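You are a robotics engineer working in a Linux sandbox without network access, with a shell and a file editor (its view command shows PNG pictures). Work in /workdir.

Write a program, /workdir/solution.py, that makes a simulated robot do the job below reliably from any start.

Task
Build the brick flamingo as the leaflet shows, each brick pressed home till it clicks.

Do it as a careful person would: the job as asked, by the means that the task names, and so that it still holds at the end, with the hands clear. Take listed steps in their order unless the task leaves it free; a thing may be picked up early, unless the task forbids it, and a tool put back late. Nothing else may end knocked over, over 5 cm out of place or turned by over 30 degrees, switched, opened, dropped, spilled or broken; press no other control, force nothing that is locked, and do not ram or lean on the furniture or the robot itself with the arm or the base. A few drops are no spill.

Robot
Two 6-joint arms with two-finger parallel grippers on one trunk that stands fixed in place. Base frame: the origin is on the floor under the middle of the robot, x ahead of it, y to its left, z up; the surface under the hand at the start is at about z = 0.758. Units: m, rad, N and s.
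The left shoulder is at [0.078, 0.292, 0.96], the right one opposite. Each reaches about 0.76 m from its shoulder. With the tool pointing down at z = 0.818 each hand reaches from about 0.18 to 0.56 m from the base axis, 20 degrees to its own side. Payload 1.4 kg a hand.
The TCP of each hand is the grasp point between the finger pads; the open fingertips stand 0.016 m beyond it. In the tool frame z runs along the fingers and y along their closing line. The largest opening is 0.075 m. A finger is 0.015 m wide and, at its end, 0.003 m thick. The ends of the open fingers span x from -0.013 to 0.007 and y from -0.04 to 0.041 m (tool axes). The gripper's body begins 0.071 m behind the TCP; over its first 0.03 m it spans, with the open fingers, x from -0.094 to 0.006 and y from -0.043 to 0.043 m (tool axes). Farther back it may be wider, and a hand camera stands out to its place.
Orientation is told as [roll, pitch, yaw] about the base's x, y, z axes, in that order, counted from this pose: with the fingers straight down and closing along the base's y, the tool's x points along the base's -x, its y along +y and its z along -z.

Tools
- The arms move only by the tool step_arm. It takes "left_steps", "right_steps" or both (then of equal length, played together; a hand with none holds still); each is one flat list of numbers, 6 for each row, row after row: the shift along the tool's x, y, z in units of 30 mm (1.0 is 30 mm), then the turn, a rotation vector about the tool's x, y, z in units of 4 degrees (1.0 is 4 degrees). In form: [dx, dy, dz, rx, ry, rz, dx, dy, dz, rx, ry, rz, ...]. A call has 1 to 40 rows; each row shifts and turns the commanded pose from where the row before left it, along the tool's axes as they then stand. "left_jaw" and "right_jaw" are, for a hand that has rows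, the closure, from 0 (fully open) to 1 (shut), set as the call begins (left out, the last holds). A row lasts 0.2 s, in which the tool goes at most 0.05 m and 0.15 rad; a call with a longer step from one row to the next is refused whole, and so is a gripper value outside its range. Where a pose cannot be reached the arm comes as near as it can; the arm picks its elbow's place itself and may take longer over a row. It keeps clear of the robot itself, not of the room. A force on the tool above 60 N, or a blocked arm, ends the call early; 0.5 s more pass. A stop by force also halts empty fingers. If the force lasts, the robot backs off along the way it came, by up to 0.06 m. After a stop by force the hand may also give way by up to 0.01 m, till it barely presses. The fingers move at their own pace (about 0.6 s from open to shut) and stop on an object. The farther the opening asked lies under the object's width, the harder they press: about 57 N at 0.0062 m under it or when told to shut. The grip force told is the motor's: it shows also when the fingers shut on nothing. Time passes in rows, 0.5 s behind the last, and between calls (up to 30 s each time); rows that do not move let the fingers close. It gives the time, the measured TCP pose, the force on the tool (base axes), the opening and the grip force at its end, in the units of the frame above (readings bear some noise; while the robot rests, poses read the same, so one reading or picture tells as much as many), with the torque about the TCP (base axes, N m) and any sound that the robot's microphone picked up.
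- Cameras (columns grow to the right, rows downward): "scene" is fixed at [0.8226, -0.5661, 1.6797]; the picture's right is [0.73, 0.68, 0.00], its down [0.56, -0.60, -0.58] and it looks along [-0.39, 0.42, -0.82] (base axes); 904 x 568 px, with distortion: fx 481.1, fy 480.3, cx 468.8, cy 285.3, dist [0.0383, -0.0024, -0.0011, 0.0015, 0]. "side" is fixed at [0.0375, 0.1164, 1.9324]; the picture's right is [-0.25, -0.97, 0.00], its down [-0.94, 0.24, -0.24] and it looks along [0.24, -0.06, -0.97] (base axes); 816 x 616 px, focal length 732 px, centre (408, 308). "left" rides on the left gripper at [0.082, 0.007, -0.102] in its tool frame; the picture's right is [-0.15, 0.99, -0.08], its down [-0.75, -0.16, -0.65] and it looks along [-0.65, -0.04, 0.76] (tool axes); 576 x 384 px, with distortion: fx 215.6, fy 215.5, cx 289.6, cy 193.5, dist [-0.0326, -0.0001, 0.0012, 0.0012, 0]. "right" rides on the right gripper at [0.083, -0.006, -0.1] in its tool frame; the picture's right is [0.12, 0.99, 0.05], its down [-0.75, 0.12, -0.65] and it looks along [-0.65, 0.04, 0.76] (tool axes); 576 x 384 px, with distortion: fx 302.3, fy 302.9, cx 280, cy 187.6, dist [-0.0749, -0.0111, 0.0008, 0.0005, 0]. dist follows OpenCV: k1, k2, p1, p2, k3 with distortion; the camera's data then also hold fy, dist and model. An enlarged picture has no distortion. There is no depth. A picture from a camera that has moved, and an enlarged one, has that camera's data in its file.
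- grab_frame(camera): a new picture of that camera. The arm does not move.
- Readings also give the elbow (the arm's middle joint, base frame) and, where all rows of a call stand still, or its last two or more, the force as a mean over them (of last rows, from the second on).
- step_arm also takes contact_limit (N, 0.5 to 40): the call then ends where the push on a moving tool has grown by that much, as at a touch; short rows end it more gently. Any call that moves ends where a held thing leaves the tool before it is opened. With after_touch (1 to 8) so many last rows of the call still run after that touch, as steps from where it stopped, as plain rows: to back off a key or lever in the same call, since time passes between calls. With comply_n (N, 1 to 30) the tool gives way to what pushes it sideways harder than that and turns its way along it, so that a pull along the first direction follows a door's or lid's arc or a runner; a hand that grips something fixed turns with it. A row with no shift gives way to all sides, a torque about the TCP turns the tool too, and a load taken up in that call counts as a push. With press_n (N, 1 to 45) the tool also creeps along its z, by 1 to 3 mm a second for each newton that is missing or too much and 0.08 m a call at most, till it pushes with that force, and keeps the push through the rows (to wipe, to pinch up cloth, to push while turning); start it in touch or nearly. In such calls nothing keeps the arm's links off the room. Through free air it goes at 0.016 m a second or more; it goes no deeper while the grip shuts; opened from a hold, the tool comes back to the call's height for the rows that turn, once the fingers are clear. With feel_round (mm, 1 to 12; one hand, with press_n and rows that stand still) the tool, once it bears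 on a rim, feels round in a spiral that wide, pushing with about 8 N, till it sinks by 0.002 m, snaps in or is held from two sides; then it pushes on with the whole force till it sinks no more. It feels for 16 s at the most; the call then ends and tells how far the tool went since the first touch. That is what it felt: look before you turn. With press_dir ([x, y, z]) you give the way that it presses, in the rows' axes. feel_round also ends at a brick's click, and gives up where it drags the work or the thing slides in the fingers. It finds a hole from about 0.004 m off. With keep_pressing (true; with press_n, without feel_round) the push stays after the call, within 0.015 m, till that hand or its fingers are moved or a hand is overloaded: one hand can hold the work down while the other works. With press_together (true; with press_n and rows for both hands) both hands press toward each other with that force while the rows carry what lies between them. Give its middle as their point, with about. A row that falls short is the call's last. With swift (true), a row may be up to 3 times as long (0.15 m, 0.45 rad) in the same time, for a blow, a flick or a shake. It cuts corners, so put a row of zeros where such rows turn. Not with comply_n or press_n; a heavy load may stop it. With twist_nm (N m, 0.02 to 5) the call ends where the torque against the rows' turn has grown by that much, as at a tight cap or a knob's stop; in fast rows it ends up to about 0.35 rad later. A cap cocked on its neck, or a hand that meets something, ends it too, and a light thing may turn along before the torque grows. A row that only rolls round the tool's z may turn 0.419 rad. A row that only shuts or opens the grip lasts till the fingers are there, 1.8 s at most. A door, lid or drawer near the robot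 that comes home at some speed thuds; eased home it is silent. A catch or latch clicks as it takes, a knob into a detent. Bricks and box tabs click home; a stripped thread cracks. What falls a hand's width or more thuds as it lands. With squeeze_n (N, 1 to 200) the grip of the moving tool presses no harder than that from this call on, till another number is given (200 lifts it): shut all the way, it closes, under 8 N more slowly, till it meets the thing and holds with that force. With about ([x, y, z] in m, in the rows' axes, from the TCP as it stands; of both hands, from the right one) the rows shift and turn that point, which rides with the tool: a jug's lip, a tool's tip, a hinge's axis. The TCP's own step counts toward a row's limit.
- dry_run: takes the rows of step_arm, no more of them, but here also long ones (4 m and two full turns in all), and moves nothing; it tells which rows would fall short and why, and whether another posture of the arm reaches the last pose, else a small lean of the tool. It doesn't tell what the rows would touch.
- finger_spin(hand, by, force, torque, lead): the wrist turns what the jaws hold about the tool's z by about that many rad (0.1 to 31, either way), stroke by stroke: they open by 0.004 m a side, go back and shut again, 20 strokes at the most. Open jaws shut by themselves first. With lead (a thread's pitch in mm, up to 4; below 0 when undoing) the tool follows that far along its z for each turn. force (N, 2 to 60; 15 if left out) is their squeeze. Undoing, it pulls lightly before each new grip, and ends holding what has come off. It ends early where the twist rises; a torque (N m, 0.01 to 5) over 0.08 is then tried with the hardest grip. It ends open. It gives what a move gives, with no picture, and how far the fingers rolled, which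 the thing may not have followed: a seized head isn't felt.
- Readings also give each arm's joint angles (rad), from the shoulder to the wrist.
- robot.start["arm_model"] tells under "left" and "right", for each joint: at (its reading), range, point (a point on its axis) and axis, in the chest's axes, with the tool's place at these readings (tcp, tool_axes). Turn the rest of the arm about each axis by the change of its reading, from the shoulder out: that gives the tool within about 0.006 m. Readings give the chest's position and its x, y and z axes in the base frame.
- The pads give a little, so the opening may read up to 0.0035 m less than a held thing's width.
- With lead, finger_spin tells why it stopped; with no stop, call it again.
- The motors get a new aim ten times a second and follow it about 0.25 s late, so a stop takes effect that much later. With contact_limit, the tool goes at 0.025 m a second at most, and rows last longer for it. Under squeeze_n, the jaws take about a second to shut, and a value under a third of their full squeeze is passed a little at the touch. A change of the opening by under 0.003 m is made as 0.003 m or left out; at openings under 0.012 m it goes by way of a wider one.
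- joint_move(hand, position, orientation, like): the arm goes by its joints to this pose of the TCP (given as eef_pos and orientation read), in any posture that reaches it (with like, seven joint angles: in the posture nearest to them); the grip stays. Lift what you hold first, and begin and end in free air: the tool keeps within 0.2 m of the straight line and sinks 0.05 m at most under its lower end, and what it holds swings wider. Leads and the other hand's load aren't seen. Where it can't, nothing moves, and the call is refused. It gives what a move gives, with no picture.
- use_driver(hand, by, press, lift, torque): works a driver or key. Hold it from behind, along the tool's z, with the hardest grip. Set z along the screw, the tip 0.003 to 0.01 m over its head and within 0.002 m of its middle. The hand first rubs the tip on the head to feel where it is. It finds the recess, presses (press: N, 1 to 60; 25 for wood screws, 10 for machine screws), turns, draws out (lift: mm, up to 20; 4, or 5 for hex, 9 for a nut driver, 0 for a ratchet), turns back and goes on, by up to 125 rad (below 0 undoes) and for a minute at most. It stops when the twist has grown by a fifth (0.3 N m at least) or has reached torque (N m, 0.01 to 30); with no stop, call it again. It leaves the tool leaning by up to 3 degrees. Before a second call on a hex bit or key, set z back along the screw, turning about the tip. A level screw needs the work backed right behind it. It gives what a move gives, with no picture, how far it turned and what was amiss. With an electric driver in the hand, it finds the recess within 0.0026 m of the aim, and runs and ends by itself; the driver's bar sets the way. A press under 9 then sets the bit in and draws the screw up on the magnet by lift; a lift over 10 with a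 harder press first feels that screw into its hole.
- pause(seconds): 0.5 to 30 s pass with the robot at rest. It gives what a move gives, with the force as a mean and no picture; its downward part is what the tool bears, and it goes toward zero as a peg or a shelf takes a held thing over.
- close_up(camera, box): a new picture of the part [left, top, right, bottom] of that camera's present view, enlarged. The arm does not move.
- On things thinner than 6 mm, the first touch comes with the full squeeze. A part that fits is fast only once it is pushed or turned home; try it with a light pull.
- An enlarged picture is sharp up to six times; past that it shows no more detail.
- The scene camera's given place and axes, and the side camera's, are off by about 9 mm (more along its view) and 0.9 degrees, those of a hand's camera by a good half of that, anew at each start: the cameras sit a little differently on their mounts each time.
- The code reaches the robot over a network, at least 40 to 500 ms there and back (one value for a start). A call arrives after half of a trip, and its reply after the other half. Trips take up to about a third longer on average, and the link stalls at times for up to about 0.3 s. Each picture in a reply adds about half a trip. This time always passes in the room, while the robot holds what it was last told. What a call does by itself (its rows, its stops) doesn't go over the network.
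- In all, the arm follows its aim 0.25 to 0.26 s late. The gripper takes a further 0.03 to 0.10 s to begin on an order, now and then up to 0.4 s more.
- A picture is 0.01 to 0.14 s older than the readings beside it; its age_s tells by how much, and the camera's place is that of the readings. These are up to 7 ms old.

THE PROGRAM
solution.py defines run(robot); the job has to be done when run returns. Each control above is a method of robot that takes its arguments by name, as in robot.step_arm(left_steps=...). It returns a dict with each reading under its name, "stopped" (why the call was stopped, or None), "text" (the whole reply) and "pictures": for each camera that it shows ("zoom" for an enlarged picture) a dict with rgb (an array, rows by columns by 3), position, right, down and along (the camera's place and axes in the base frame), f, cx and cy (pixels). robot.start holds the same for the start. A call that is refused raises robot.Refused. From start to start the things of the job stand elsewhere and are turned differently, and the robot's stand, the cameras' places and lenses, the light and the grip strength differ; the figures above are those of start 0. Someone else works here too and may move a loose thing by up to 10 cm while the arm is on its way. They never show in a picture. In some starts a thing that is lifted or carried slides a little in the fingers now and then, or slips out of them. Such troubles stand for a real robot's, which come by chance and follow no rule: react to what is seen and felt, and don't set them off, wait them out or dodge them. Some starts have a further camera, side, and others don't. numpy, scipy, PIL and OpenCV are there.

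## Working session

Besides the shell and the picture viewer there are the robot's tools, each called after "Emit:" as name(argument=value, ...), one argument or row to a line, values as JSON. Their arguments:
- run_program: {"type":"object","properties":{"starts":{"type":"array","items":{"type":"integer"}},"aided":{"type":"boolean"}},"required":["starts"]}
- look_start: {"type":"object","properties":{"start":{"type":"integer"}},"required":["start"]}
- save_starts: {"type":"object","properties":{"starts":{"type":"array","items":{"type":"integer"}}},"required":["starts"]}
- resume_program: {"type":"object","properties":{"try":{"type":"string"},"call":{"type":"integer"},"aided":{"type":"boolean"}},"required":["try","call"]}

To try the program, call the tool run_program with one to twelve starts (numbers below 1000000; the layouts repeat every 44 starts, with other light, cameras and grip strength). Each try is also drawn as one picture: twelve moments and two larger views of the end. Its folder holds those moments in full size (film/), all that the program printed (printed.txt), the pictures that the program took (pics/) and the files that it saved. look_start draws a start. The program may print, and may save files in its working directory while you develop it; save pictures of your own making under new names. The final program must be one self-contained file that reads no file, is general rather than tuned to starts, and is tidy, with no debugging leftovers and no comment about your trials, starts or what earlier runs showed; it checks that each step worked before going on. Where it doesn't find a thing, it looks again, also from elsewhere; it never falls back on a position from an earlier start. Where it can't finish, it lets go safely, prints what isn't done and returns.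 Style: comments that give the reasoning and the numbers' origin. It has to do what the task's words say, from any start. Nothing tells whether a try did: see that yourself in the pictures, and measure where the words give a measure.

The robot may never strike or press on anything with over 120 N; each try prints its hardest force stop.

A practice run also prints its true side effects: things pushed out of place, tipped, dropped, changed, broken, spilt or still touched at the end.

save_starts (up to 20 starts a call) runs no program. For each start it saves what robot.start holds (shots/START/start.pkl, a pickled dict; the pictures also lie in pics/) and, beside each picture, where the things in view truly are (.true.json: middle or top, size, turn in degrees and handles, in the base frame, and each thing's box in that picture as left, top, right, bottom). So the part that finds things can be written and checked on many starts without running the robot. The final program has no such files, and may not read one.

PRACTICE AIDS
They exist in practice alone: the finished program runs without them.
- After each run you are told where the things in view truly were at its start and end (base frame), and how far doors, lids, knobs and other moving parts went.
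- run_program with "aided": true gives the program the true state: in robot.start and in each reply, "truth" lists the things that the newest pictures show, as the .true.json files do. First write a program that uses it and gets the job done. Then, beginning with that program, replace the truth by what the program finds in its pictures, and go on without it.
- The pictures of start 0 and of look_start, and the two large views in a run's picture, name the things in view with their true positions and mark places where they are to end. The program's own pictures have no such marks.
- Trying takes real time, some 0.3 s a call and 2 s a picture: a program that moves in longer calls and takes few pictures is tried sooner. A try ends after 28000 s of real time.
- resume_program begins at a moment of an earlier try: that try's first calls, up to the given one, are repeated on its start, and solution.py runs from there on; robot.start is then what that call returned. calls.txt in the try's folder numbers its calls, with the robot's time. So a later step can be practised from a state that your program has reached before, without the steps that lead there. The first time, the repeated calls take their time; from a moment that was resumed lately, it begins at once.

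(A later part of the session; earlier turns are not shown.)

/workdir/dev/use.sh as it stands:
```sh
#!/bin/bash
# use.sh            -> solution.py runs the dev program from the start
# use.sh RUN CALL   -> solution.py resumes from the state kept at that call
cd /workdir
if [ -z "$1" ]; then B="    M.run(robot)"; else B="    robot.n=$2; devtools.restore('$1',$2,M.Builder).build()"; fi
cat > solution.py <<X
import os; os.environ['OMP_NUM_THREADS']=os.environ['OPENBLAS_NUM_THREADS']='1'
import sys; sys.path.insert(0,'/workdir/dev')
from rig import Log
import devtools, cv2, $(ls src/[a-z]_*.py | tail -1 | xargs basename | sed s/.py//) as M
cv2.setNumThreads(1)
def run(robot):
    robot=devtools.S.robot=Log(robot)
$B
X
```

Emit:
run_program(
  starts=[196,197,198,199,200,201,202,203,204,205,206,207],
)

```text
start 196: the program ran to its end; ended at 1273 s after 762 calls; force stops 0; side effects: none; picture: runs/046_start196/film.png
truly, at the start (base frame, m): light blue base plate middle [0.522, -0.004, 0.763], turned -87.0 degrees; light green two-by-two building plate middle [0.472, 0.313, 0.768], turned 26.0 degrees; orange round brick middle [0.342, 0.104, 0.77], turned 44.0 degrees; orange round brick middle [0.319, 0.245, 0.77], turned 44.0 degrees; orange round brick middle [0.428, -0.025, 0.77], turned 81.0 degrees; orange round brick middle [0.394, 0.052, 0.77], turned 23.0 degrees; pink two-by-six brick middle [0.535, 0.354, 0.775], turned 105.0 degrees; pink two-by-four brick middle [0.579, -0.354, 0.775], turned -44.0 degrees; white two-by-two sloped brick middle [0.394, 0.322, 0.775], turned -32.0 degrees; pink round brick middle [0.614, 0.12, 0.77], turned 14.0 degrees; red two-by-two sloped brick middle [0.653, -0.209, 0.775], turned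 -92.0 degrees; pink round brick middle [0.406, -0.129, 0.77], turned 144.0 degrees; pink two-by-three brick middle [0.653, -0.079, 0.77], turned -126.0 degrees; white one-by-two brick middle [0.46, -0.121, 0.77], turned -62.0 degrees; black two-by-two sloped brick middle [0.406, 0.513, 0.77], turned -22.0 degrees; pink two-by-two building plate middle [0.449, -0.324, 0.763], turned -112.0 degrees
truly, at the end (base frame, m): light blue base plate middle [0.503, 0.079, 0.763], turned -88.0 degrees; light green two-by-two building plate middle [0.536, 0.016, 0.77], turned 2.0 degrees; orange round brick middle [0.503, 0.063, 0.795], turned -178.0 degrees; orange round brick middle [0.502, 0.111, 0.795], turned -89.0 degrees; orange round brick middle [0.502, 0.111, 0.776], turned -88.0 degrees; orange round brick middle [0.503, 0.063, 0.776], turned 2.0 degrees; pink two-by-six brick middle [0.503, 0.079, 0.815], turned -88.0 degrees; pink two-by-four brick middle [0.503, 0.095, 0.834], turned 92.0 degrees; white two-by-two sloped brick middle [0.504, 0.047, 0.834], turned -88.0 degrees; pink round brick middle [0.502, 0.111, 0.872], turned 2.0 degrees; red two-by-two sloped brick middle [0.503, 0.079, 0.853], turned -88.0 degrees; pink round brick middle [0.502, 0.111, 0.853], turned -178.0 degrees; pink two-by-three brick middle [0.502, 0.119, 0.891], turned 92.0 degrees; white one-by-two brick middle [0.503, 0.103, 0.911], turned -179.0 degrees; black two-by-two sloped brick middle [0.502, 0.127, 0.911], turned 92.0 degrees; pink two-by-two building plate middle [0.503, 0.111, 0.923], turned -89.0 degrees

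start 197: the program ran to its end; ended at 1424 s after 764 calls; force stops 0; side effects: none; picture: runs/046_start197/film.png
truly, at the start (base frame, m): light blue base plate middle [0.45, -0.126, 0.765], turned -104.0 degrees; light green two-by-two building plate middle [0.499, 0.193, 0.77], turned -153.0 degrees; orange round brick middle [0.473, 0.036, 0.772], turned 12.0 degrees; orange round brick middle [0.584, 0.112, 0.777], turned 92.0 degrees; orange round brick middle [0.332, -0.518, 0.772], turned -17.0 degrees; orange round brick middle [0.47, 0.113, 0.777], turned 176.0 degrees; pink two-by-six brick middle [0.589, 0.243, 0.777], turned -121.0 degrees; pink two-by-four brick middle [0.439, -0.298, 0.777], turned -54.0 degrees; white two-by-two sloped brick middle [0.327, -0.321, 0.777], turned -180.0 degrees; pink round brick middle [0.541, 0.369, 0.772], turned 150.0 degrees; red two-by-two sloped brick middle [0.213, -0.376, 0.772], turned 86.0 degrees; pink round brick middle [0.34, -0.12, 0.772], turned 167.0 degrees; pink two-by-three brick middle [0.404, -0.352, 0.777], turned 94.0 degrees; white one-by-two brick middle [0.376, 0.0, 0.772], turned 4.0 degrees; black two-by-two sloped brick middle [0.262, -0.118, 0.772], turned 117.0 degrees; pink two-by-two building plate middle [0.513, -0.356, 0.765], turned -21.0 degrees
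truly, at the end (base frame, m): light blue base plate middle [0.444, -0.123, 0.765], turned -106.0 degrees; light green two-by-two building plate middle [0.431, -0.052, 0.772], turned 164.0 degrees; orange round brick middle [0.448, -0.107, 0.778], turned 164.0 degrees; orange round brick middle [0.435, -0.153, 0.798], turned 164.0 degrees; orange round brick middle [0.435, -0.153, 0.778], turned 164.0 degrees; orange round brick middle [0.448, -0.107, 0.798], turned 74.0 degrees; pink two-by-six brick middle [0.444, -0.123, 0.817], turned -106.0 degrees; pink two-by-four brick middle [0.44, -0.138, 0.836], turned 74.0 degrees; white two-by-two sloped brick middle [0.453, -0.092, 0.836], turned 74.0 degrees; pink round brick middle [0.435, -0.153, 0.874], turned 74.0 degrees; red two-by-two sloped brick middle [0.444, -0.123, 0.855], turned 74.0 degrees; pink round brick middle [0.435, -0.153, 0.855], turned 164.0 degrees; pink two-by-three brick middle [0.433, -0.161, 0.894], turned 74.0 degrees; white one-by-two brick middle [0.438, -0.145, 0.913], turned -16.0 degrees; black two-by-two sloped brick middle [0.431, -0.169, 0.913], turned -106.0 degrees; pink two-by-two building plate middle [0.436, -0.153, 0.926], turned -16.0 degrees

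start 198: the program ran to its end; ended at 1125 s after 665 calls; force stops 0; side effects: none; picture: runs/046_start198/film.png
truly, at the start (base frame, m): light blue base plate middle [0.455, 0.116, 0.766], turned -67.0 degrees; light green two-by-two building plate middle [0.443, 0.399, 0.771], turned 159.0 degrees; orange round brick middle [0.338, 0.309, 0.78], turned 148.0 degrees; orange round brick middle [0.318, 0.176, 0.772], turned -13.0 degrees; orange round brick middle [0.417, -0.003, 0.772], turned -159.0 degrees; orange round brick middle [0.339, -0.015, 0.772], turned -88.0 degrees; pink two-by-six brick middle [0.486, 0.461, 0.777], turned 99.0 degrees; pink two-by-four brick middle [0.506, 0.008, 0.772], turned 24.0 degrees; white two-by-two sloped brick middle [0.415, 0.592, 0.772], turned 82.0 degrees; pink round brick middle [0.313, 0.487, 0.78], turned 149.0 degrees; red two-by-two sloped brick middle [0.595, -0.224, 0.777], turned 176.0 degrees; pink round brick middle [0.661, -0.332, 0.772], turned 78.0 degrees; pink two-by-three brick middle [0.381, 0.069, 0.772], turned -74.0 degrees; white one-by-two brick middle [0.549, 0.243, 0.772], turned -41.0 degrees; black two-by-two sloped brick middle [0.282, 0.374, 0.772], turned -16.0 degrees; pink two-by-two building plate middle [0.463, -0.128, 0.771], turned -153.0 degrees
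truly, at the end (base frame, m): light blue base plate middle [0.454, 0.115, 0.766], turned -68.0 degrees; light green two-by-two building plate middle [0.507, 0.067, 0.773], turned 112.0 degrees; orange round brick middle [0.442, 0.145, 0.798], turned 112.0 degrees; orange round brick middle [0.442, 0.145, 0.779], turned -158.0 degrees; orange round brick middle [0.46, 0.1, 0.779], turned 22.0 degrees; orange round brick middle [0.46, 0.1, 0.798], turned -68.0 degrees; pink two-by-six brick middle [0.454, 0.115, 0.817], turned 112.0 degrees; pink two-by-four brick middle [0.448, 0.13, 0.836], turned 112.0 degrees; white two-by-two sloped brick middle [0.466, 0.085, 0.837], turned -68.0 degrees; pink round brick middle [0.442, 0.145, 0.856], turned 112.0 degrees; red two-by-two sloped brick middle [0.454, 0.115, 0.856], turned -68.0 degrees; pink round brick middle [0.442, 0.145, 0.875], turned 22.0 degrees; pink two-by-three brick middle [0.439, 0.152, 0.894], turned -68.0 degrees; white one-by-two brick middle [0.445, 0.137, 0.913], turned 22.0 degrees; black two-by-two sloped brick middle [0.436, 0.159, 0.913], turned 112.0 degrees; pink two-by-two building plate middle [0.442, 0.145, 0.926], turned -68.0 degrees

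start 199: the program ran to its end; ended at 1269 s after 757 calls; force stops 0; side effects: none; picture: runs/046_start199/film.png
truly, at the start (base frame, m): light blue base plate middle [0.473, 0.114, 0.763], turned -97.0 degrees; light green two-by-two building plate middle [0.437, 0.411, 0.768], turned -93.0 degrees; orange round brick middle [0.309, 0.281, 0.77], turned -114.0 degrees; orange round brick middle [0.465, 0.353, 0.775], turned 173.0 degrees; orange round brick middle [0.524, -0.268, 0.775], turned -77.0 degrees; orange round brick middle [0.307, -0.157, 0.77], turned -111.0 degrees; pink two-by-six brick middle [0.627, 0.414, 0.772], turned -104.0 degrees; pink two-by-four brick middle [0.639, -0.231, 0.77], turned 70.0 degrees; white two-by-two sloped brick middle [0.334, 0.11, 0.77], turned 160.0 degrees; pink round brick middle [0.569, 0.244, 0.77], turned -45.0 degrees; red two-by-two sloped brick middle [0.384, -0.271, 0.775], turned -90.0 degrees; pink round brick middle [0.512, -0.027, 0.77], turned 78.0 degrees; pink two-by-three brick middle [0.411, -0.013, 0.77], turned -25.0 degrees; white one-by-two brick middle [0.582, 0.105, 0.77], turned 67.0 degrees; black two-by-two sloped brick middle [0.567, 0.014, 0.77], turned 2.0 degrees; pink two-by-two building plate middle [0.512, -0.395, 0.763], turned 20.0 degrees
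truly, at the end (base frame, m): light blue base plate middle [0.471, 0.115, 0.763], turned -99.0 degrees; light green two-by-two building plate middle [0.493, 0.046, 0.77], turned -99.0 degrees; orange round brick middle [0.468, 0.099, 0.776], turned -9.0 degrees; orange round brick middle [0.476, 0.146, 0.776], turned -9.0 degrees; orange round brick middle [0.476, 0.146, 0.795], turned 81.0 degrees; orange round brick middle [0.468, 0.099, 0.795], turned 81.0 degrees; pink two-by-six brick middle [0.471, 0.115, 0.814], turned 81.0 degrees; pink two-by-four brick middle [0.473, 0.13, 0.834], turned 81.0 degrees; white two-by-two sloped brick middle [0.466, 0.083, 0.834], turned -99.0 degrees; pink round brick middle [0.476, 0.146, 0.872], turned -99.0 degrees; red two-by-two sloped brick middle [0.471, 0.115, 0.853], turned -99.0 degrees; pink round brick middle [0.476, 0.146, 0.853], turned 81.0 degrees; pink two-by-three brick middle [0.477, 0.154, 0.891], turned 81.0 degrees; white one-by-two brick middle [0.475, 0.138, 0.91], turned 171.0 degrees; black two-by-two sloped brick middle [0.479, 0.162, 0.911], turned 81.0 degrees; pink two-by-two building plate middle [0.477, 0.146, 0.923], turned 81.0 degrees

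start 200: the program ran to its end; ended at 1262 s after 789 calls; force stops 0; side effects: none; picture: runs/046_start200/film.png
truly, at the start (base frame, m): light blue base plate middle [0.479, -0.102, 0.758], turned -95.0 degrees; light green two-by-two building plate middle [0.514, 0.198, 0.763], turned 134.0 degrees; orange round brick middle [0.569, 0.357, 0.764], turned 82.0 degrees; orange round brick middle [0.371, 0.14, 0.764], turned 72.0 degrees; orange round brick middle [0.369, -0.154, 0.764], turned 171.0 degrees; orange round brick middle [0.371, -0.091, 0.764], turned -90.0 degrees; pink two-by-six brick middle [0.576, 0.183, 0.769], turned -93.0 degrees; pink two-by-four brick middle [0.383, -0.344, 0.769], turned 151.0 degrees; white two-by-two sloped brick middle [0.792, 0.186, 0.764], turned 57.0 degrees; pink round brick middle [0.566, -0.013, 0.764], turned -16.0 degrees; red two-by-two sloped brick middle [0.489, -0.312, 0.769], turned 123.0 degrees; pink round brick middle [0.284, -0.358, 0.764], turned 136.0 degrees; pink two-by-three brick middle [0.255, -0.556, 0.764], turned -101.0 degrees; white one-by-two brick middle [0.429, -0.21, 0.764], turned 172.0 degrees; black two-by-two sloped brick middle [0.364, 0.257, 0.764], turned -57.0 degrees; pink two-by-two building plate middle [0.312, -0.172, 0.758], turned -58.0 degrees
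truly, at the end (base frame, m): light blue base plate middle [0.475, -0.104, 0.758], turned -95.0 degrees; light green two-by-two building plate middle [0.449, -0.037, 0.764], turned 85.0 degrees; orange round brick middle [0.472, -0.136, 0.79], turned -5.0 degrees; orange round brick middle [0.476, -0.088, 0.79], turned 175.0 degrees; orange round brick middle [0.472, -0.136, 0.771], turned 175.0 degrees; orange round brick middle [0.476, -0.088, 0.771], turned 85.0 degrees; pink two-by-six brick middle [0.475, -0.104, 0.809], turned -95.0 degrees; pink two-by-four brick middle [0.383, -0.344, 0.769], turned 151.0 degrees; white two-by-two sloped brick middle [0.75, 0.225, 0.759], turned 45.0 degrees; pink round brick middle [0.566, -0.013, 0.764], turned -16.0 degrees; red two-by-two sloped brick middle [0.489, -0.312, 0.769], turned 123.0 degrees; pink round brick middle [0.284, -0.358, 0.764], turned 136.0 degrees; pink two-by-three brick middle [0.255, -0.556, 0.764], turned -101.0 degrees; white one-by-two brick middle [0.429, -0.21, 0.764], turned 172.0 degrees; black two-by-two sloped brick middle [0.364, 0.257, 0.764], turned -57.0 degrees; pink two-by-two building plate middle [0.312, -0.172, 0.758], turned -58.0 degrees
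Not finished, as no white slope was found. Still to go on: white slope, pink 2x4 brick, pink round brick, red slope, pink round brick, pink 2x3 brick, white 1x2 brick, black slope, pink 2x2 plate.

start 201: the program ran to its end; ended at 1101 s after 673 calls; force stops 0; side effects: none; picture: runs/046_start201/film.png
truly, at the start (base frame, m): light blue base plate middle [0.402, -0.026, 0.76], turned -100.0 degrees; light green two-by-two building plate middle [0.44, 0.188, 0.765], turned -119.0 degrees; orange round brick middle [0.267, 0.062, 0.767], turned 67.0 degrees; orange round brick middle [0.548, 0.23, 0.772], turned 163.0 degrees; orange round brick middle [0.272, -0.018, 0.767], turned -13.0 degrees; orange round brick middle [0.257, -0.099, 0.767], turned -169.0 degrees; pink two-by-six brick middle [0.44, 0.467, 0.767], turned 40.0 degrees; pink two-by-four brick middle [0.429, -0.359, 0.772], turned 120.0 degrees; white two-by-two sloped brick middle [0.333, 0.067, 0.767], turned 92.0 degrees; pink round brick middle [0.374, 0.259, 0.772], turned 140.0 degrees; red two-by-two sloped brick middle [0.499, -0.366, 0.769], turned 107.0 degrees; pink round brick middle [0.203, -0.296, 0.767], turned -41.0 degrees; pink two-by-three brick middle [0.385, -0.414, 0.772], turned -94.0 degrees; white one-by-two brick middle [0.345, -0.16, 0.767], turned -173.0 degrees; black two-by-two sloped brick middle [0.499, -0.122, 0.767], turned -111.0 degrees; pink two-by-two building plate middle [0.217, -0.519, 0.76], turned 62.0 degrees
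truly, at the end (base frame, m): light blue base plate middle [0.401, -0.028, 0.76], turned -100.0 degrees; light green two-by-two building plate middle [0.381, 0.041, 0.767], turned 80.0 degrees; orange round brick middle [0.404, -0.012, 0.792], turned 170.0 degrees; orange round brick middle [0.396, -0.059, 0.792], turned 170.0 degrees; orange round brick middle [0.404, -0.012, 0.773], turned 80.0 degrees; orange round brick middle [0.396, -0.059, 0.773], turned -100.0 degrees; pink two-by-six brick middle [0.401, -0.028, 0.811], turned -100.0 degrees; pink two-by-four brick middle [0.398, -0.043, 0.831], turned -100.0 degrees; white two-by-two sloped brick middle [0.407, 0.004, 0.831], turned 80.0 degrees; pink round brick middle [0.396, -0.059, 0.85], turned -10.0 degrees; red two-by-two sloped brick middle [0.401, -0.027, 0.85], turned 80.0 degrees; pink round brick middle [0.395, -0.059, 0.869], turned 80.0 degrees; pink two-by-three brick middle [0.394, -0.067, 0.888], turned 80.0 degrees; white one-by-two brick middle [0.397, -0.051, 0.907], turned -11.0 degrees; black two-by-two sloped brick middle [0.393, -0.075, 0.907], turned -100.0 degrees; pink two-by-two building plate middle [0.395, -0.059, 0.92], turned 170.0 degrees

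start 202: the program ran to its end; ended at 1254 s after 715 calls; force stops 0; side effects: none; picture: runs/046_start202/film.png
truly, at the start (base frame, m): light blue base plate middle [0.401, 0.078, 0.773], turned -96.0 degrees; light green two-by-two building plate middle [0.331, -0.205, 0.778], turned -26.0 degrees; orange round brick middle [0.43, 0.213, 0.784], turned 69.0 degrees; orange round brick middle [0.255, 0.144, 0.779], turned -145.0 degrees; orange round brick middle [0.303, -0.065, 0.779], turned -160.0 degrees; orange round brick middle [0.226, -0.324, 0.779], turned -106.0 degrees; pink two-by-six brick middle [0.502, 0.073, 0.779], turned -92.0 degrees; pink two-by-four brick middle [0.236, -0.233, 0.779], turned -128.0 degrees; white two-by-two sloped brick middle [0.303, 0.069, 0.779], turned -171.0 degrees; pink round brick middle [0.283, 0.467, 0.779], turned -49.0 degrees; red two-by-two sloped brick middle [0.384, -0.076, 0.779], turned 141.0 degrees; pink round brick middle [0.247, -0.09, 0.779], turned 166.0 degrees; pink two-by-three brick middle [0.495, -0.064, 0.779], turned -86.0 degrees; white one-by-two brick middle [0.255, 0.001, 0.779], turned -105.0 degrees; black two-by-two sloped brick middle [0.493, 0.364, 0.784], turned 141.0 degrees; pink two-by-two building plate middle [0.401, 0.302, 0.778], turned -106.0 degrees
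truly, at the end (base frame, m): light blue base plate middle [0.4, 0.082, 0.773], turned -95.0 degrees; light green two-by-two building plate middle [0.426, 0.015, 0.779], turned -5.0 degrees; orange round brick middle [0.398, 0.066, 0.786], turned 85.0 degrees; orange round brick middle [0.403, 0.114, 0.786], turned 175.0 degrees; orange round brick middle [0.398, 0.066, 0.805], turned 85.0 degrees; orange round brick middle [0.403, 0.114, 0.805], turned 175.0 degrees; pink two-by-six brick middle [0.4, 0.082, 0.824], turned -95.0 degrees; pink two-by-four brick middle [0.402, 0.098, 0.843], turned -95.0 degrees; white two-by-two sloped brick middle [0.397, 0.05, 0.843], turned -95.0 degrees; pink round brick middle [0.403, 0.114, 0.882], turned -5.0 degrees; red two-by-two sloped brick middle [0.4, 0.082, 0.863], turned -95.0 degrees; pink round brick middle [0.403, 0.114, 0.863], turned 85.0 degrees; pink two-by-three brick middle [0.404, 0.122, 0.901], turned 85.0 degrees; white one-by-two brick middle [0.403, 0.106, 0.92], turned 175.0 degrees; black two-by-two sloped brick middle [0.405, 0.13, 0.92], turned 85.0 degrees; pink two-by-two building plate middle [0.404, 0.114, 0.933], turned -96.0 degrees

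start 203: the program ran to its end; ended at 1214 s after 686 calls; force stops 0; side effects: none; picture: runs/046_start203/film.png
truly, at the start (base frame, m): light blue base plate middle [0.381, 0.082, 0.774], turned -83.0 degrees; light green two-by-two building plate middle [0.32, -0.176, 0.779], turned 66.0 degrees; orange round brick middle [0.259, 0.138, 0.78], turned -76.0 degrees; orange round brick middle [0.509, 0.104, 0.78], turned 161.0 degrees; orange round brick middle [0.553, -0.288, 0.783], turned 24.0 degrees; orange round brick middle [0.478, -0.076, 0.78], turned 2.0 degrees; pink two-by-six brick middle [0.344, 0.335, 0.785], turned -124.0 degrees; pink two-by-four brick middle [0.46, -0.522, 0.78], turned 2.0 degrees; white two-by-two sloped brick middle [0.25, 0.297, 0.78], turned 93.0 degrees; pink round brick middle [0.429, 0.523, 0.78], turned 46.0 degrees; red two-by-two sloped brick middle [0.427, -0.207, 0.785], turned -145.0 degrees; pink round brick middle [0.243, -0.098, 0.78], turned 86.0 degrees; pink two-by-three brick middle [0.354, -0.076, 0.78], turned -93.0 degrees; white one-by-two brick middle [0.363, 0.484, 0.78], turned -133.0 degrees; black two-by-two sloped brick middle [0.265, 0.019, 0.78], turned -63.0 degrees; pink two-by-two building plate middle [0.389, 0.31, 0.779], turned -30.0 degrees
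truly, at the end (base frame, m): light blue base plate middle [0.376, 0.084, 0.774], turned -83.0 degrees; light green two-by-two building plate middle [0.415, 0.024, 0.781], turned -173.0 degrees; orange round brick middle [0.372, 0.116, 0.787], turned 7.0 degrees; orange round brick middle [0.378, 0.068, 0.787], turned -173.0 degrees; orange round brick middle [0.372, 0.116, 0.806], turned -83.0 degrees; orange round brick middle [0.378, 0.068, 0.806], turned -173.0 degrees; pink two-by-six brick middle [0.376, 0.084, 0.825], turned 97.0 degrees; pink two-by-four brick middle [0.374, 0.1, 0.844], turned 97.0 degrees; white two-by-two sloped brick middle [0.38, 0.052, 0.844], turned -83.0 degrees; pink round brick middle [0.373, 0.116, 0.883], turned 7.0 degrees; red two-by-two sloped brick middle [0.376, 0.084, 0.864], turned -83.0 degrees; pink round brick middle [0.372, 0.116, 0.864], turned 7.0 degrees; pink two-by-three brick middle [0.372, 0.124, 0.902], turned -83.0 degrees; white one-by-two brick middle [0.374, 0.108, 0.921], turned -173.0 degrees; black two-by-two sloped brick middle [0.371, 0.132, 0.921], turned 97.0 degrees; pink two-by-two building plate middle [0.373, 0.116, 0.934], turned 7.0 degrees

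start 204: the program ran to its end; ended at 1835 s after 792 calls; force stops 0; side effects: none; picture: runs/046_start204/film.png
truly, at the start (base frame, m): light blue base plate middle [0.496, -0.047, 0.758], turned -91.0 degrees; light green two-by-two building plate middle [0.536, 0.253, 0.763], turned -81.0 degrees; orange round brick middle [0.372, 0.211, 0.764], turned -77.0 degrees; orange round brick middle [0.455, 0.469, 0.764], turned 106.0 degrees; orange round brick middle [0.451, -0.411, 0.769], turned -63.0 degrees; orange round brick middle [0.346, -0.188, 0.764], turned -97.0 degrees; pink two-by-six brick middle [0.59, 0.104, 0.764], turned -10.0 degrees; pink two-by-four brick middle [0.567, -0.352, 0.769], turned -130.0 degrees; white two-by-two sloped brick middle [0.378, 0.011, 0.764], turned 113.0 degrees; pink round brick middle [0.366, 0.276, 0.764], turned 167.0 degrees; red two-by-two sloped brick middle [0.338, -0.276, 0.764], turned -28.0 degrees; pink round brick middle [0.599, -0.079, 0.764], turned -99.0 degrees; pink two-by-three brick middle [0.589, -0.271, 0.769], turned 59.0 degrees; white one-by-two brick middle [0.598, 0.229, 0.769], turned -76.0 degrees; black two-by-two sloped brick middle [0.373, 0.067, 0.764], turned -168.0 degrees; pink two-by-two building plate middle [0.496, -0.582, 0.758], turned 91.0 degrees
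truly, at the end (base frame, m): light blue base plate middle [0.493, -0.048, 0.758], turned -91.0 degrees; light green two-by-two building plate middle [0.462, 0.017, 0.764], turned -91.0 degrees; orange round brick middle [0.493, -0.032, 0.79], turned -1.0 degrees; orange round brick middle [0.493, -0.08, 0.79], turned 179.0 degrees; orange round brick middle [0.493, -0.08, 0.771], turned -1.0 degrees; orange round brick middle [0.493, -0.032, 0.771], turned 89.0 degrees; pink two-by-six brick middle [0.493, -0.048, 0.809], turned -91.0 degrees; pink two-by-four brick middle [0.493, -0.064, 0.828], turned -91.0 degrees; white two-by-two sloped brick middle [0.494, -0.016, 0.828], turned 89.0 degrees; pink round brick middle [0.493, -0.08, 0.867], turned -91.0 degrees; red two-by-two sloped brick middle [0.493, -0.048, 0.847], turned 89.0 degrees; pink round brick middle [0.493, -0.08, 0.847], turned -90.0 degrees; pink two-by-three brick middle [0.494, -0.088, 0.886], turned 89.0 degrees; white one-by-two brick middle [0.494, -0.072, 0.905], turned 180.0 degrees; black two-by-two sloped brick middle [0.494, -0.096, 0.905], turned -91.0 degrees; pink two-by-two building plate middle [0.494, -0.079, 0.918], turned 90.0 degrees

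start 205: the program ran to its end; ended at 1307 s after 777 calls; force stops 0; side effects: none; picture: runs/046_start205/film.png
truly, at the start (base frame, m): light blue base plate middle [0.402, 0.175, 0.768], turned -96.0 degrees; light green two-by-two building plate middle [0.359, 0.444, 0.773], turned -155.0 degrees; orange round brick middle [0.629, 0.479, 0.774], turned -56.0 degrees; orange round brick middle [0.383, 0.35, 0.779], turned -33.0 degrees; orange round brick middle [0.312, 0.04, 0.774], turned -158.0 degrees; orange round brick middle [0.455, -0.339, 0.774], turned -109.0 degrees; pink two-by-six brick middle [0.451, 0.414, 0.779], turned -89.0 degrees; pink two-by-four brick middle [0.261, 0.008, 0.774], turned 89.0 degrees; white two-by-two sloped brick middle [0.218, 0.378, 0.774], turned -17.0 degrees; pink round brick middle [0.323, 0.389, 0.779], turned 79.0 degrees; red two-by-two sloped brick middle [0.503, -0.125, 0.779], turned 92.0 degrees; pink round brick middle [0.515, 0.123, 0.774], turned 109.0 degrees; pink two-by-three brick middle [0.341, -0.069, 0.779], turned -94.0 degrees; white one-by-two brick middle [0.491, 0.284, 0.774], turned -106.0 degrees; black two-by-two sloped brick middle [0.274, 0.183, 0.774], turned 36.0 degrees; pink two-by-two building plate middle [0.481, 0.044, 0.768], turned -11.0 degrees
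truly, at the end (base frame, m): light blue base plate middle [0.393, 0.175, 0.768], turned -96.0 degrees; light green two-by-two building plate middle [0.419, 0.108, 0.774], turned 84.0 degrees; orange round brick middle [0.397, 0.206, 0.8], turned -6.0 degrees; orange round brick middle [0.397, 0.206, 0.781], turned 84.0 degrees; orange round brick middle [0.392, 0.159, 0.781], turned -6.0 degrees; orange round brick middle [0.392, 0.159, 0.8], turned -6.0 degrees; pink two-by-six brick middle [0.393, 0.175, 0.819], turned 84.0 degrees; pink two-by-four brick middle [0.395, 0.191, 0.838], turned 84.0 degrees; white two-by-two sloped brick middle [0.39, 0.143, 0.838], turned -96.0 degrees; pink round brick middle [0.397, 0.207, 0.877], turned 84.0 degrees; red two-by-two sloped brick middle [0.393, 0.175, 0.858], turned -96.0 degrees; pink round brick middle [0.397, 0.206, 0.858], turned -96.0 degrees; pink two-by-three brick middle [0.397, 0.215, 0.896], turned 84.0 degrees; white one-by-two brick middle [0.395, 0.199, 0.915], turned -6.0 degrees; black two-by-two sloped brick middle [0.398, 0.222, 0.915], turned 84.0 degrees; pink two-by-two building plate middle [0.396, 0.207, 0.928], turned -6.0 degrees

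start 206: the program ran to its end; ended at 1687 s after 974 calls; force stops 1, the hardest at 60 N; side effects: none; picture: runs/046_start206/film.png
truly, at the start (base frame, m): light blue base plate middle [0.441, 0.001, 0.768], turned -109.0 degrees; light green two-by-two building plate middle [0.435, 0.286, 0.773], turned -102.0 degrees; orange round brick middle [0.547, -0.025, 0.774], turned 153.0 degrees; orange round brick middle [0.3, 0.259, 0.774], turned 117.0 degrees; orange round brick middle [0.494, -0.121, 0.774], turned 20.0 degrees; orange round brick middle [0.269, -0.291, 0.774], turned -153.0 degrees; pink two-by-six brick middle [0.429, 0.134, 0.774], turned -5.0 degrees; pink two-by-four brick middle [0.72, -0.304, 0.774], turned 71.0 degrees; white two-by-two sloped brick middle [0.298, -0.015, 0.774], turned 99.0 degrees; pink round brick middle [0.616, 0.302, 0.774], turned 9.0 degrees; red two-by-two sloped brick middle [0.581, -0.265, 0.777], turned 108.0 degrees; pink round brick middle [0.397, -0.355, 0.779], turned -126.0 degrees; pink two-by-three brick middle [0.331, -0.099, 0.774], turned -38.0 degrees; white one-by-two brick middle [0.371, 0.052, 0.774], turned 140.0 degrees; black two-by-two sloped brick middle [0.391, 0.353, 0.779], turned -177.0 degrees; pink two-by-two building plate middle [0.555, -0.105, 0.768], turned 116.0 degrees
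truly, at the end (base frame, m): light blue base plate middle [0.444, 0.001, 0.768], turned -110.0 degrees; light green two-by-two building plate middle [0.436, 0.072, 0.774], turned -110.0 degrees; orange round brick middle [0.45, 0.016, 0.781], turned 160.0 degrees; orange round brick middle [0.45, 0.016, 0.8], turned 70.0 degrees; orange round brick middle [0.434, -0.029, 0.781], turned 70.0 degrees; orange round brick middle [0.434, -0.029, 0.8], turned -110.0 degrees; pink two-by-six brick middle [0.444, 0.001, 0.819], turned 70.0 degrees; pink two-by-four brick middle [0.439, -0.014, 0.838], turned -110.0 degrees; white two-by-two sloped brick middle [0.455, 0.031, 0.838], turned 70.0 degrees; pink round brick middle [0.434, -0.029, 0.858], turned -20.0 degrees; red two-by-two sloped brick middle [0.444, 0.001, 0.858], turned 70.0 degrees; pink round brick middle [0.434, -0.029, 0.877], turned -20.0 degrees; pink two-by-three brick middle [0.431, -0.037, 0.896], turned 70.0 degrees; white one-by-two brick middle [0.436, -0.022, 0.915], turned 160.0 degrees; black two-by-two sloped brick middle [0.428, -0.044, 0.915], turned -110.0 degrees; pink two-by-two building plate middle [0.434, -0.029, 0.928], turned 160.0 degrees

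start 207: the program ran to its end; ended at 1331 s after 819 calls; force stops 0; side effects: none; picture: runs/046_start207/film.png
truly, at the start (base frame, m): light blue base plate middle [0.415, 0.169, 0.756], turned -76.0 degrees; light green two-by-two building plate middle [0.39, 0.456, 0.761], turned 134.0 degrees; orange round brick middle [0.224, 0.625, 0.762], turned 56.0 degrees; orange round brick middle [0.374, 0.54, 0.767], turned 51.0 degrees; orange round brick middle [0.49, -0.295, 0.762], turned 162.0 degrees; orange round brick middle [0.443, 0.053, 0.762], turned 115.0 degrees; pink two-by-six brick middle [0.487, 0.316, 0.762], turned -175.0 degrees; pink two-by-four brick middle [0.553, 0.068, 0.762], turned 136.0 degrees; white two-by-two sloped brick middle [0.365, 0.279, 0.762], turned -19.0 degrees; pink round brick middle [0.532, 0.522, 0.762], turned 76.0 degrees; red two-by-two sloped brick middle [0.614, -0.042, 0.765], turned -72.0 degrees; pink round brick middle [0.502, -0.207, 0.767], turned 13.0 degrees; pink two-by-three brick middle [0.338, 0.071, 0.762], turned 16.0 degrees; white one-by-two brick middle [0.291, 0.618, 0.762], turned -111.0 degrees; black two-by-two sloped brick middle [0.274, 0.184, 0.762], turned -86.0 degrees; pink two-by-two building plate middle [0.575, -0.203, 0.761], turned -80.0 degrees
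truly, at the end (base frame, m): light blue base plate middle [0.413, 0.165, 0.756], turned -76.0 degrees; light green two-by-two building plate middle [0.46, 0.11, 0.762], turned -166.0 degrees; orange round brick middle [0.417, 0.149, 0.788], turned -76.0 degrees; orange round brick middle [0.405, 0.196, 0.769], turned -166.0 degrees; orange round brick middle [0.405, 0.196, 0.788], turned -76.0 degrees; orange round brick middle [0.417, 0.149, 0.769], turned -76.0 degrees; pink two-by-six brick middle [0.413, 0.165, 0.807], turned 104.0 degrees; pink two-by-four brick middle [0.409, 0.18, 0.826], turned 104.0 degrees; white two-by-two sloped brick middle [0.421, 0.134, 0.826], turned -76.0 degrees; pink round brick middle [0.406, 0.196, 0.845], turned 14.0 degrees; red two-by-two sloped brick middle [0.413, 0.165, 0.845], turned -76.0 degrees; pink round brick middle [0.406, 0.196, 0.865], turned 104.0 degrees; pink two-by-three brick middle [0.404, 0.204, 0.884], turned 104.0 degrees; white one-by-two brick middle [0.408, 0.189, 0.903], turned -166.0 degrees; black two-by-two sloped brick middle [0.402, 0.212, 0.903], turned 104.0 degrees; pink two-by-two building plate middle [0.406, 0.196, 0.916], turned 14.0 degrees
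```

View /workdir/runs/046_start200/film.png

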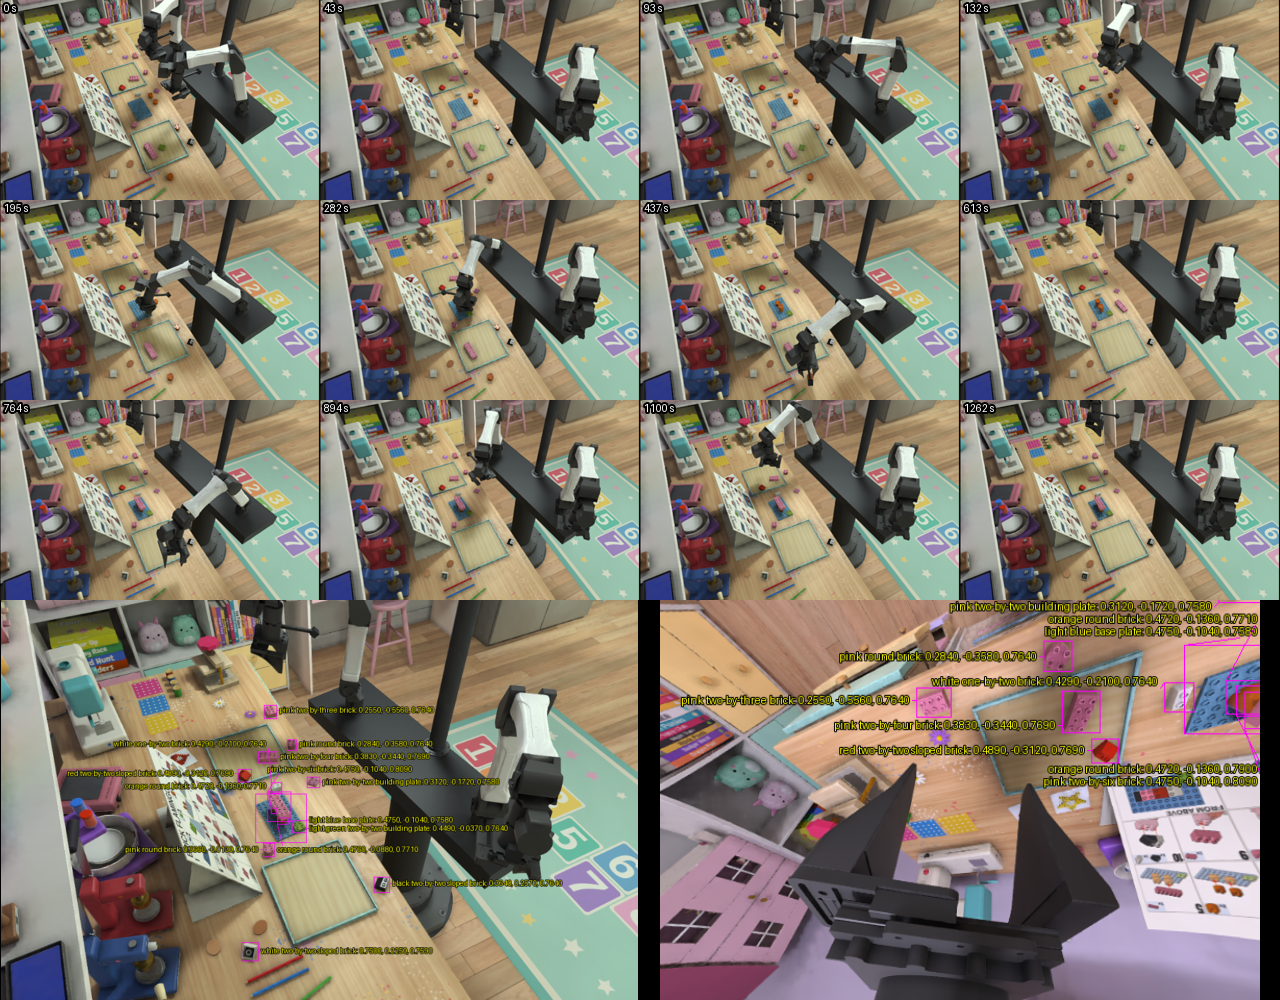

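```bash
cd /workdir; ls runs/046_start200 | head; ls runs/046_start200/pics | wc -l; cut -c1-150 runs/046_start200/calls.txt | sed -n '300,420p'; cat dev/pics.py
```

```text
calls.txt
film
film.png
pics
printed.txt
solution.py
754
300 518.7 s close_up
301 524.0 s step_arm
302 524.2 s close_up
303 524.7 s close_up
304 529.2 s step_arm
305 529.5 s close_up
306 534.6 s step_arm
307 534.9 s close_up
308 540.0 s step_arm
309 540.3 s close_up
310 545.2 s step_arm
311 545.5 s close_up
312 547.5 s step_arm
313 547.7 s close_up
314 551.9 s step_arm
315 552.1 s close_up
316 553.4 s step_arm
317 554.8 s step_arm
318 557.0 s step_arm
319 557.3 s close_up
320 563.1 s step_arm
321 564.1 s joint_move
322 568.5 s step_arm
323 568.8 s close_up
324 570.4 s step_arm
325 571.6 s step_arm
326 573.8 s step_arm
327 574.1 s close_up
328 581.9 s step_arm
329 582.2 s close_up
330 584.8 s step_arm
331 585.1 s close_up
332 586.3 s step_arm
333 587.3 s step_arm
334 588.3 s step_arm
335 589.5 s step_arm
336 591.5 s step_arm
337 593.2 s step_arm
338 595.0 s step_arm
339 595.3 s close_up
340 598.5 s step_arm
341 598.8 s close_up
342 601.6 s step_arm
343 603.0 s step_arm
344 604.4 s step_arm
345 606.6 s step_arm
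346 606.8 s close_up
347 613.0 s step_arm
348 614.0 s joint_move
349 618.6 s step_arm
350 618.8 s close_up
351 621.3 s step_arm
352 621.5 s close_up
353 622.8 s step_arm
354 624.1 s step_arm
355 625.0 s step_arm
356 626.0 s step_arm
357 628.3 s step_arm
358 629.5 s step_arm
359 631.3 s step_arm
360 631.6 s close_up
361 635.0 s step_arm
362 635.3 s close_up
363 639.0 s step_arm
364 639.3 s close_up
365 639.8 s close_up
366 644.4 s step_arm
367 644.6 s close_up
368 649.8 s step_arm
369 650.1 s close_up
370 655.2 s step_arm
371 655.5 s close_up
372 657.4 s step_arm
373 657.7 s close_up
374 661.8 s step_arm
375 662.1 s close_up
376 669.0 s step_arm
377 669.3 s close_up
378 671.8 s step_arm
379 672.1 s close_up
380 676.0 s step_arm
381 676.2 s close_up
382 681.7 s step_arm
383 682.0 s close_up
384 687.1 s step_arm
385 687.4 s close_up
386 692.5 s step_arm
387 692.8 s close_up
388 694.5 s step_arm
389 694.8 s close_up
390 698.9 s step_arm
391 699.2 s close_up
392 706.1 s step_arm
393 706.4 s close_up
394 707.7 s step_arm
395 709.1 s step_arm
396 711.5 s step_arm
397 711.8 s close_up
398 718.5 s step_arm
399 719.5 s joint_move
400 725.3 s step_arm
401 725.6 s close_up
402 727.9 s step_arm
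403 728.1 s close_up
404 729.3 s step_arm
405 730.3 s step_arm
406 731.4 s step_arm
407 732.6 s step_arm
408 734.9 s step_arm
409 739.6 s step_arm
410 740.6 s step_arm
411 741.8 s step_arm
412 743.8 s step_arm
413 744.0 s close_up
414 747.0 s step_arm
415 747.3 s close_up
416 749.0 s step_arm
417 749.3 s close_up
418 751.1 s step_arm
419 751.4 s close_up
420 753.4 s step_arm
"""pics.py OUT RUN:N ... -> montage of logged pictures, with the fits drawn where it was a 'measure'"""
import sys; sys.path.insert(0,'/workdir/dev')
from viz import *
ims=[]; cache={}
for a in sys.argv[2:]:
    run,n=a.split(':'); raw=n.endswith('r'); n=int(n.rstrip('r'))
    if run not in cache: cache={run:(calls(run),{k['n']:k for k in notes(run,'measure')})}
    C,M=cache[run]; pic=picture_from(zoom(C,n)); items=[]
    if n in M and not raw:
        k=M[n]; pic.screens=[(Jaws(k['gap']),inv(k['mount']))]; sh=FLAMINGO[k['step']][0]
        parts=[(s,inv(k['slot'])@T) for s,T in FLAMINGO[:k['step']]]
        items=[(Outline(pic,[(sh,np.eye(4))],k['held']),k['held']),(Outline(pic,parts,k['model'],[(sh,k['held'])]),k['model'])]
    im=cv2.resize(overlay(pic,items),(576,384),interpolation=cv2.INTER_AREA); cv2.putText(im,a,(5,18),0,.55,(0,255,255),1,cv2.LINE_AA); ims.append(im)
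w=2 if len(ims)<=4 else 3
while len(ims)%w: ims.append(ims[0]*0)
cv2.imwrite(sys.argv[1],np.vstack([np.hstack(ims[i:i+w]) for i in range(0,len(ims),w)]))
```

```bash
cd /workdir; ls runs/046_start200/pics | grep -E "^(39[0-9]|40[0-9]|41[0-9]|42[0-9])_.*png"; python3 - <<'X'
import cv2,glob,numpy as np
fs=[glob.glob(f'/workdir/runs/046_start200/pics/{n}_*.png') for n in (401,403,413,415,417,419)]
print(fs)
ims=[cv2.resize(cv2.imread(f[0]),(576,384)) for f in fs if f]
while len(ims)%3: ims.append(ims[0]*0)
if ims: cv2.imwrite('/tmp/m.png',np.vstack([np.hstack(ims[i:i+3]) for i in range(0,len(ims),3)]))
X
```

```text
391_zoom.png
396_zoom.png
398_zoom.png
406_zoom.png
408_zoom.png
410_zoom.png
411_zoom.png
413_zoom.png
416_zoom.png
418_zoom.png
420_zoom.png
422_zoom.png
424_zoom.png
426_zoom.png
428_zoom.png
[[], [], ['/workdir/runs/046_start200/pics/413_zoom.png'], [], [], []]
```

```bash
cd /workdir; python3 - <<'X'
import cv2,glob,numpy as np
fs=[f'/workdir/runs/046_start200/pics/{n}_zoom.png' for n in (396,398,406,408,410,411)]
ims=[cv2.resize(cv2.imread(f),(576,384)) for f in fs]
cv2.imwrite('/tmp/m.png',np.vstack([np.hstack(ims[i:i+3]) for i in range(0,len(ims),3)]))
X
```

```text
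(no output)
```

View /tmp/m.png

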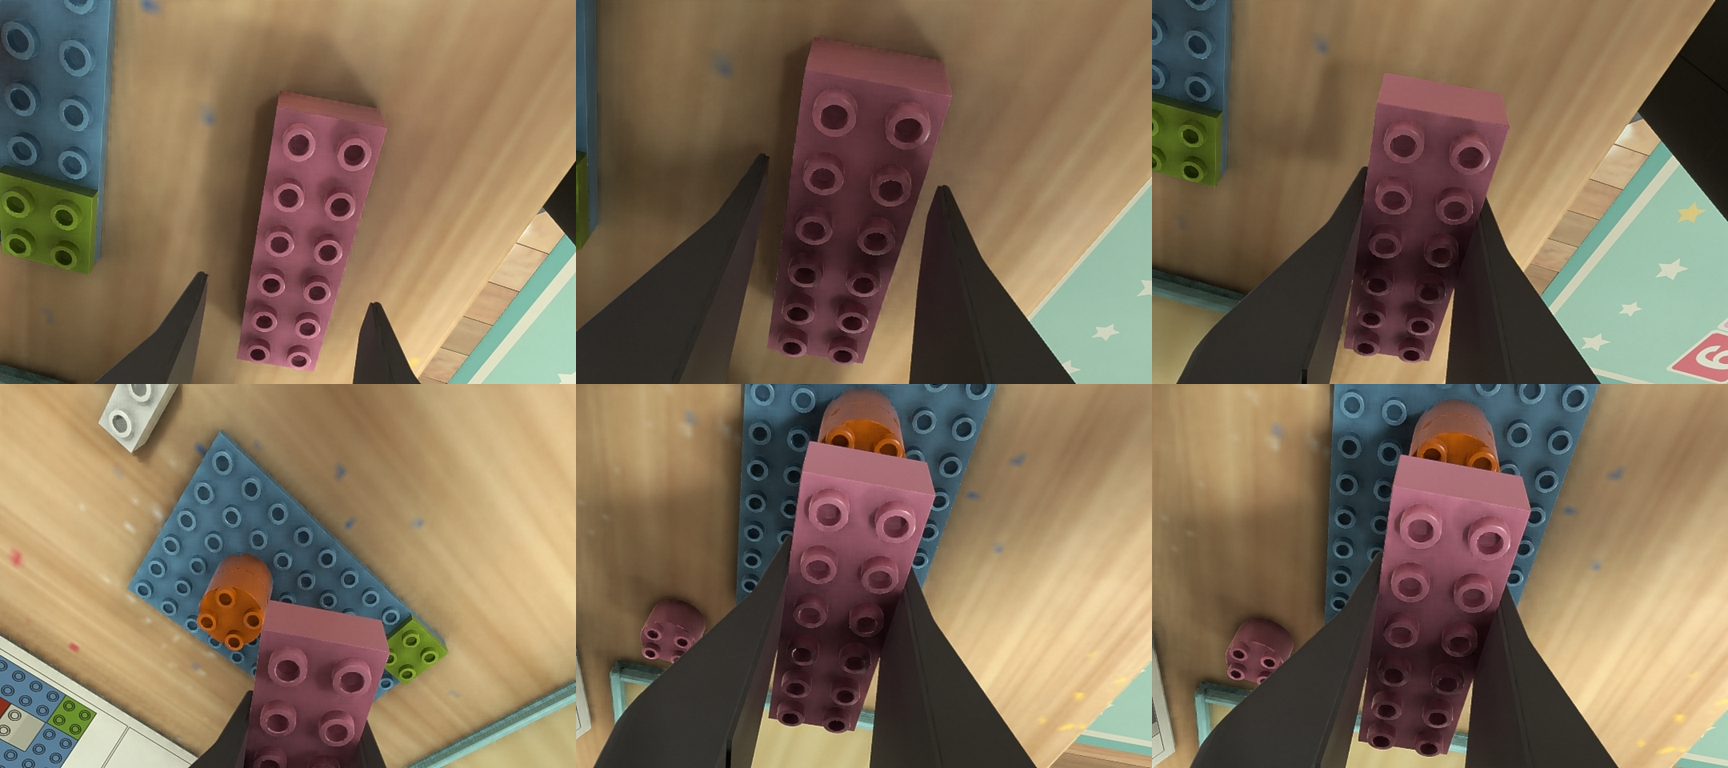

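```bash
cd /workdir; dev/use.sh; cat dev/devtools.py | head -80; grep -n "rake" runs/0[34]*/out.txt | cut -c1-170 | head -40
```

```text
"""tracing used only by lines marked DEV"""
import pickle, time, numpy as np, cv2
np.set_printoptions(precision=2,suppress=True,linewidth=200)
class S: out=None; robot=None; t0=time.time(); n=0; quiet=False
def fmt(a):
    if isinstance(a,(float,np.floating)): return '%.3g'%a if abs(a)<100 else '%.0f'%a
    if isinstance(a,np.ndarray) and a.ndim==1 and a.dtype.kind=='f': return '['+' '.join('%.2f'%v if abs(v)<10 else '%.0f'%v for v in a)+']'
    if isinstance(a,(list,tuple)): return '('+' '.join(fmt(v) for v in a)+')'
    return str(a)
def trace(*a):
    if S.robot is None:
        if not S.quiet: print(*map(fmt,a))
        return
    if S.out is None: S.out=open('out.txt','w')
    print('#%d'%S.robot.n,*map(fmt,a),file=S.out,flush=True)
def keep(tag,**data):
    """store data; pictures are stored by the number of the call that took them"""
    if S.robot is not None: S.robot.note(tag,data)
def mmdeg(T):
    return np.r_[T[:3,3]*1000,np.degrees(cv2.Rodrigues(T[:3,:3])[0].ravel())]
import zlib, io, sys
class P(pickle.Pickler):
    def persistent_id(s,o):
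        if o is S.robot: return 'robot'
        if o is S.robot.Refused: return 'refused'
        if type(o).__name__=='Shape': return o.name
class U(pickle.Unpickler):
    def persistent_load(s,k):
        import b_shapes
        return S.robot if k=='robot' else getattr(S.robot,'Refused',KeyError) if k=='refused' else {x.name:x for x in b_shapes.SHAPES}[k]
def checkpoint(job):
    if S.robot is None: return
    b=io.BytesIO(); P(b).dump(job.__dict__); keep('state',n=S.robot.n,blob=zlib.compress(b.getvalue(),1)); trace('-- state, built',len(job.bench.built)-1,'t',time.time()-S.t0,'cpu',time.process_time())
def restore(run,n,cls):
    from rig import notes
    blob=[k['blob'] for k in notes(run,'state') if k['n']==n or n is None][-1]
    job=cls.__new__(cls); job.__dict__.update(U(io.BytesIO(zlib.decompress(blob))).load())
    if hasattr(job.bench,'failed'): job.bench.tried=job.bench.failed
    if not hasattr(job.bench,'seen_closely'): job.bench.seen_closely=job.bench.clutter*0
    for a in job.arms:
        a.pops=getattr(a,'pops',0); a.sounds=getattr(a,'sounds',['click']*a.clicks+['pop']*a.pops)
        if not hasattr(a,'glare'): a.glare=float((np.asarray(a.lens['rgb']).min(2)>243).mean()) if np.ndim(a.lens.get('rgb'))==3 else 0
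    for b in job.bench.loose+[a.held for a in job.arms if a.held]: b.approached=getattr(b,'approached',False)
    return job
runs/036_start109/out.txt:386:#507 rake right red slope [213 -382 760] [38 14 0.00] [-0.42 0.27 0.79 -0.79 0.22 0.92]
runs/036_start109/out.txt:593:#763 rake right pink 2x2 plate [543 -336 761] [-130 0.00 0.00] [-0.05 0.63 0.48 -1.80 -0.27 -1.72]
runs/036_start112/out.txt:266:#367 rake left white slope [788 185 761] [-100 84 0.00] [-0.16 1.52 -1.02 -1.60 -0.22 -1.68]
runs/041_start145/out.txt:288:#429 rake left white slope [249 57 766] [35 61 0.00] [-0.98 0.52 0.32 -0.68 -0.18 -0.85]
runs/042_start151/out.txt:505:#641 rake left black slope [701 326 755] [-31 26 0.00] [0.23 1.29 -0.77 -1.27 -0.50 1.09]
runs/042_start153/out.txt:679:#1063 rake right pink 2x2 plate [500 -357 766] [-38 14 0.00] [0.02 1.04 -0.51 -0.21 -0.15 2.00]
runs/042_start153/out.txt:695:#1083 rake right pink 2x2 plate [516 -359 759] [-122 44 0.00] [-0.24 0.90 -0.23 -0.90 0.27 -0.73]
runs/042_start153/out.txt:706:#1106 rake right pink 2x2 plate [503 -354 758] [-54 -45 0.00] [-0.29 1.13 -0.60 -0.48 0.61 0.08]
runs/042_start156/out.txt:254:#356 rake left white slope [789 189 760] [-77 64 0.00] [-0.19 1.48 -0.95 -1.64 -0.21 -1.67]
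runs/043_start153/out.txt:373:#489 rake right red slope [213 -382 758] [26 -15 0.00] [-0.43 0.28 0.79 -0.79 0.22 0.91]
runs/043_start153/out.txt:383:#502 rake right red slope [221 -390 760] [16 58 0.00] [-0.42 0.27 0.78 -0.88 -0.30 -0.54]
runs/043_start153/out.txt:594:#747 rake right pink 2x2 plate [499 -355 766] [42 -42 0.00] [-0.24 0.79 -0.05 -1.00 0.23 -0.85]
runs/043_start153/out.txt:601:#751 rake right pink 2x2 plate [516 -359 758] [-7.76 -29 0.00] [-0.28 1.25 -0.84 -0.34 0.61 0.12]
runs/043_start153/out.txt:611:#767 rake right pink 2x2 plate [509 -383 758] [-7.76 -29 0.00] [-0.09 0.69 0.19 -1.22 0.09 1.82]
runs/043_start163/out.txt:344:#440 rake right red slope [615 -41 750] [-7.76 -29 0.00] [0.42 1.15 -0.68 -0.94 -0.13 -1.80]
runs/043_start163/out.txt:354:#456 rake left red slope [606 -58 752] [-29 -7.76 0.00] [-0.63 1.13 -0.50 -1.32 -0.02 -1.79]
runs/044_start155/out.txt:571:#715 rake right white 1x2 brick [341 42 759] [-16 -58 0.00] [0.98 0.69 0.13 -1.16 -0.09 1.31]
runs/044_start165/out.txt:294:#387 rake left white slope [625 368 764] [-52 -30 0.00] [0.19 1.00 -0.49 -0.84 0.11 1.88]
runs/044_start176/out.txt:374:#491 rake right red slope [540 -569 755] [-58 16 0.00] [-0.39 1.10 -0.64 -0.76 -0.19 1.02]
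runs/044_start180/out.txt:181:#271 rake left orange round brick [732 477 756] [-30 0.00 0.00] [0.42 1.38 -0.84 -1.48 -0.45 1.26]
runs/045_start195/out.txt:466:#608 rake left black slope [700 327 755] [-21 21 0.00] [0.20 1.17 -0.52 -1.47 -0.36 1.25]
```

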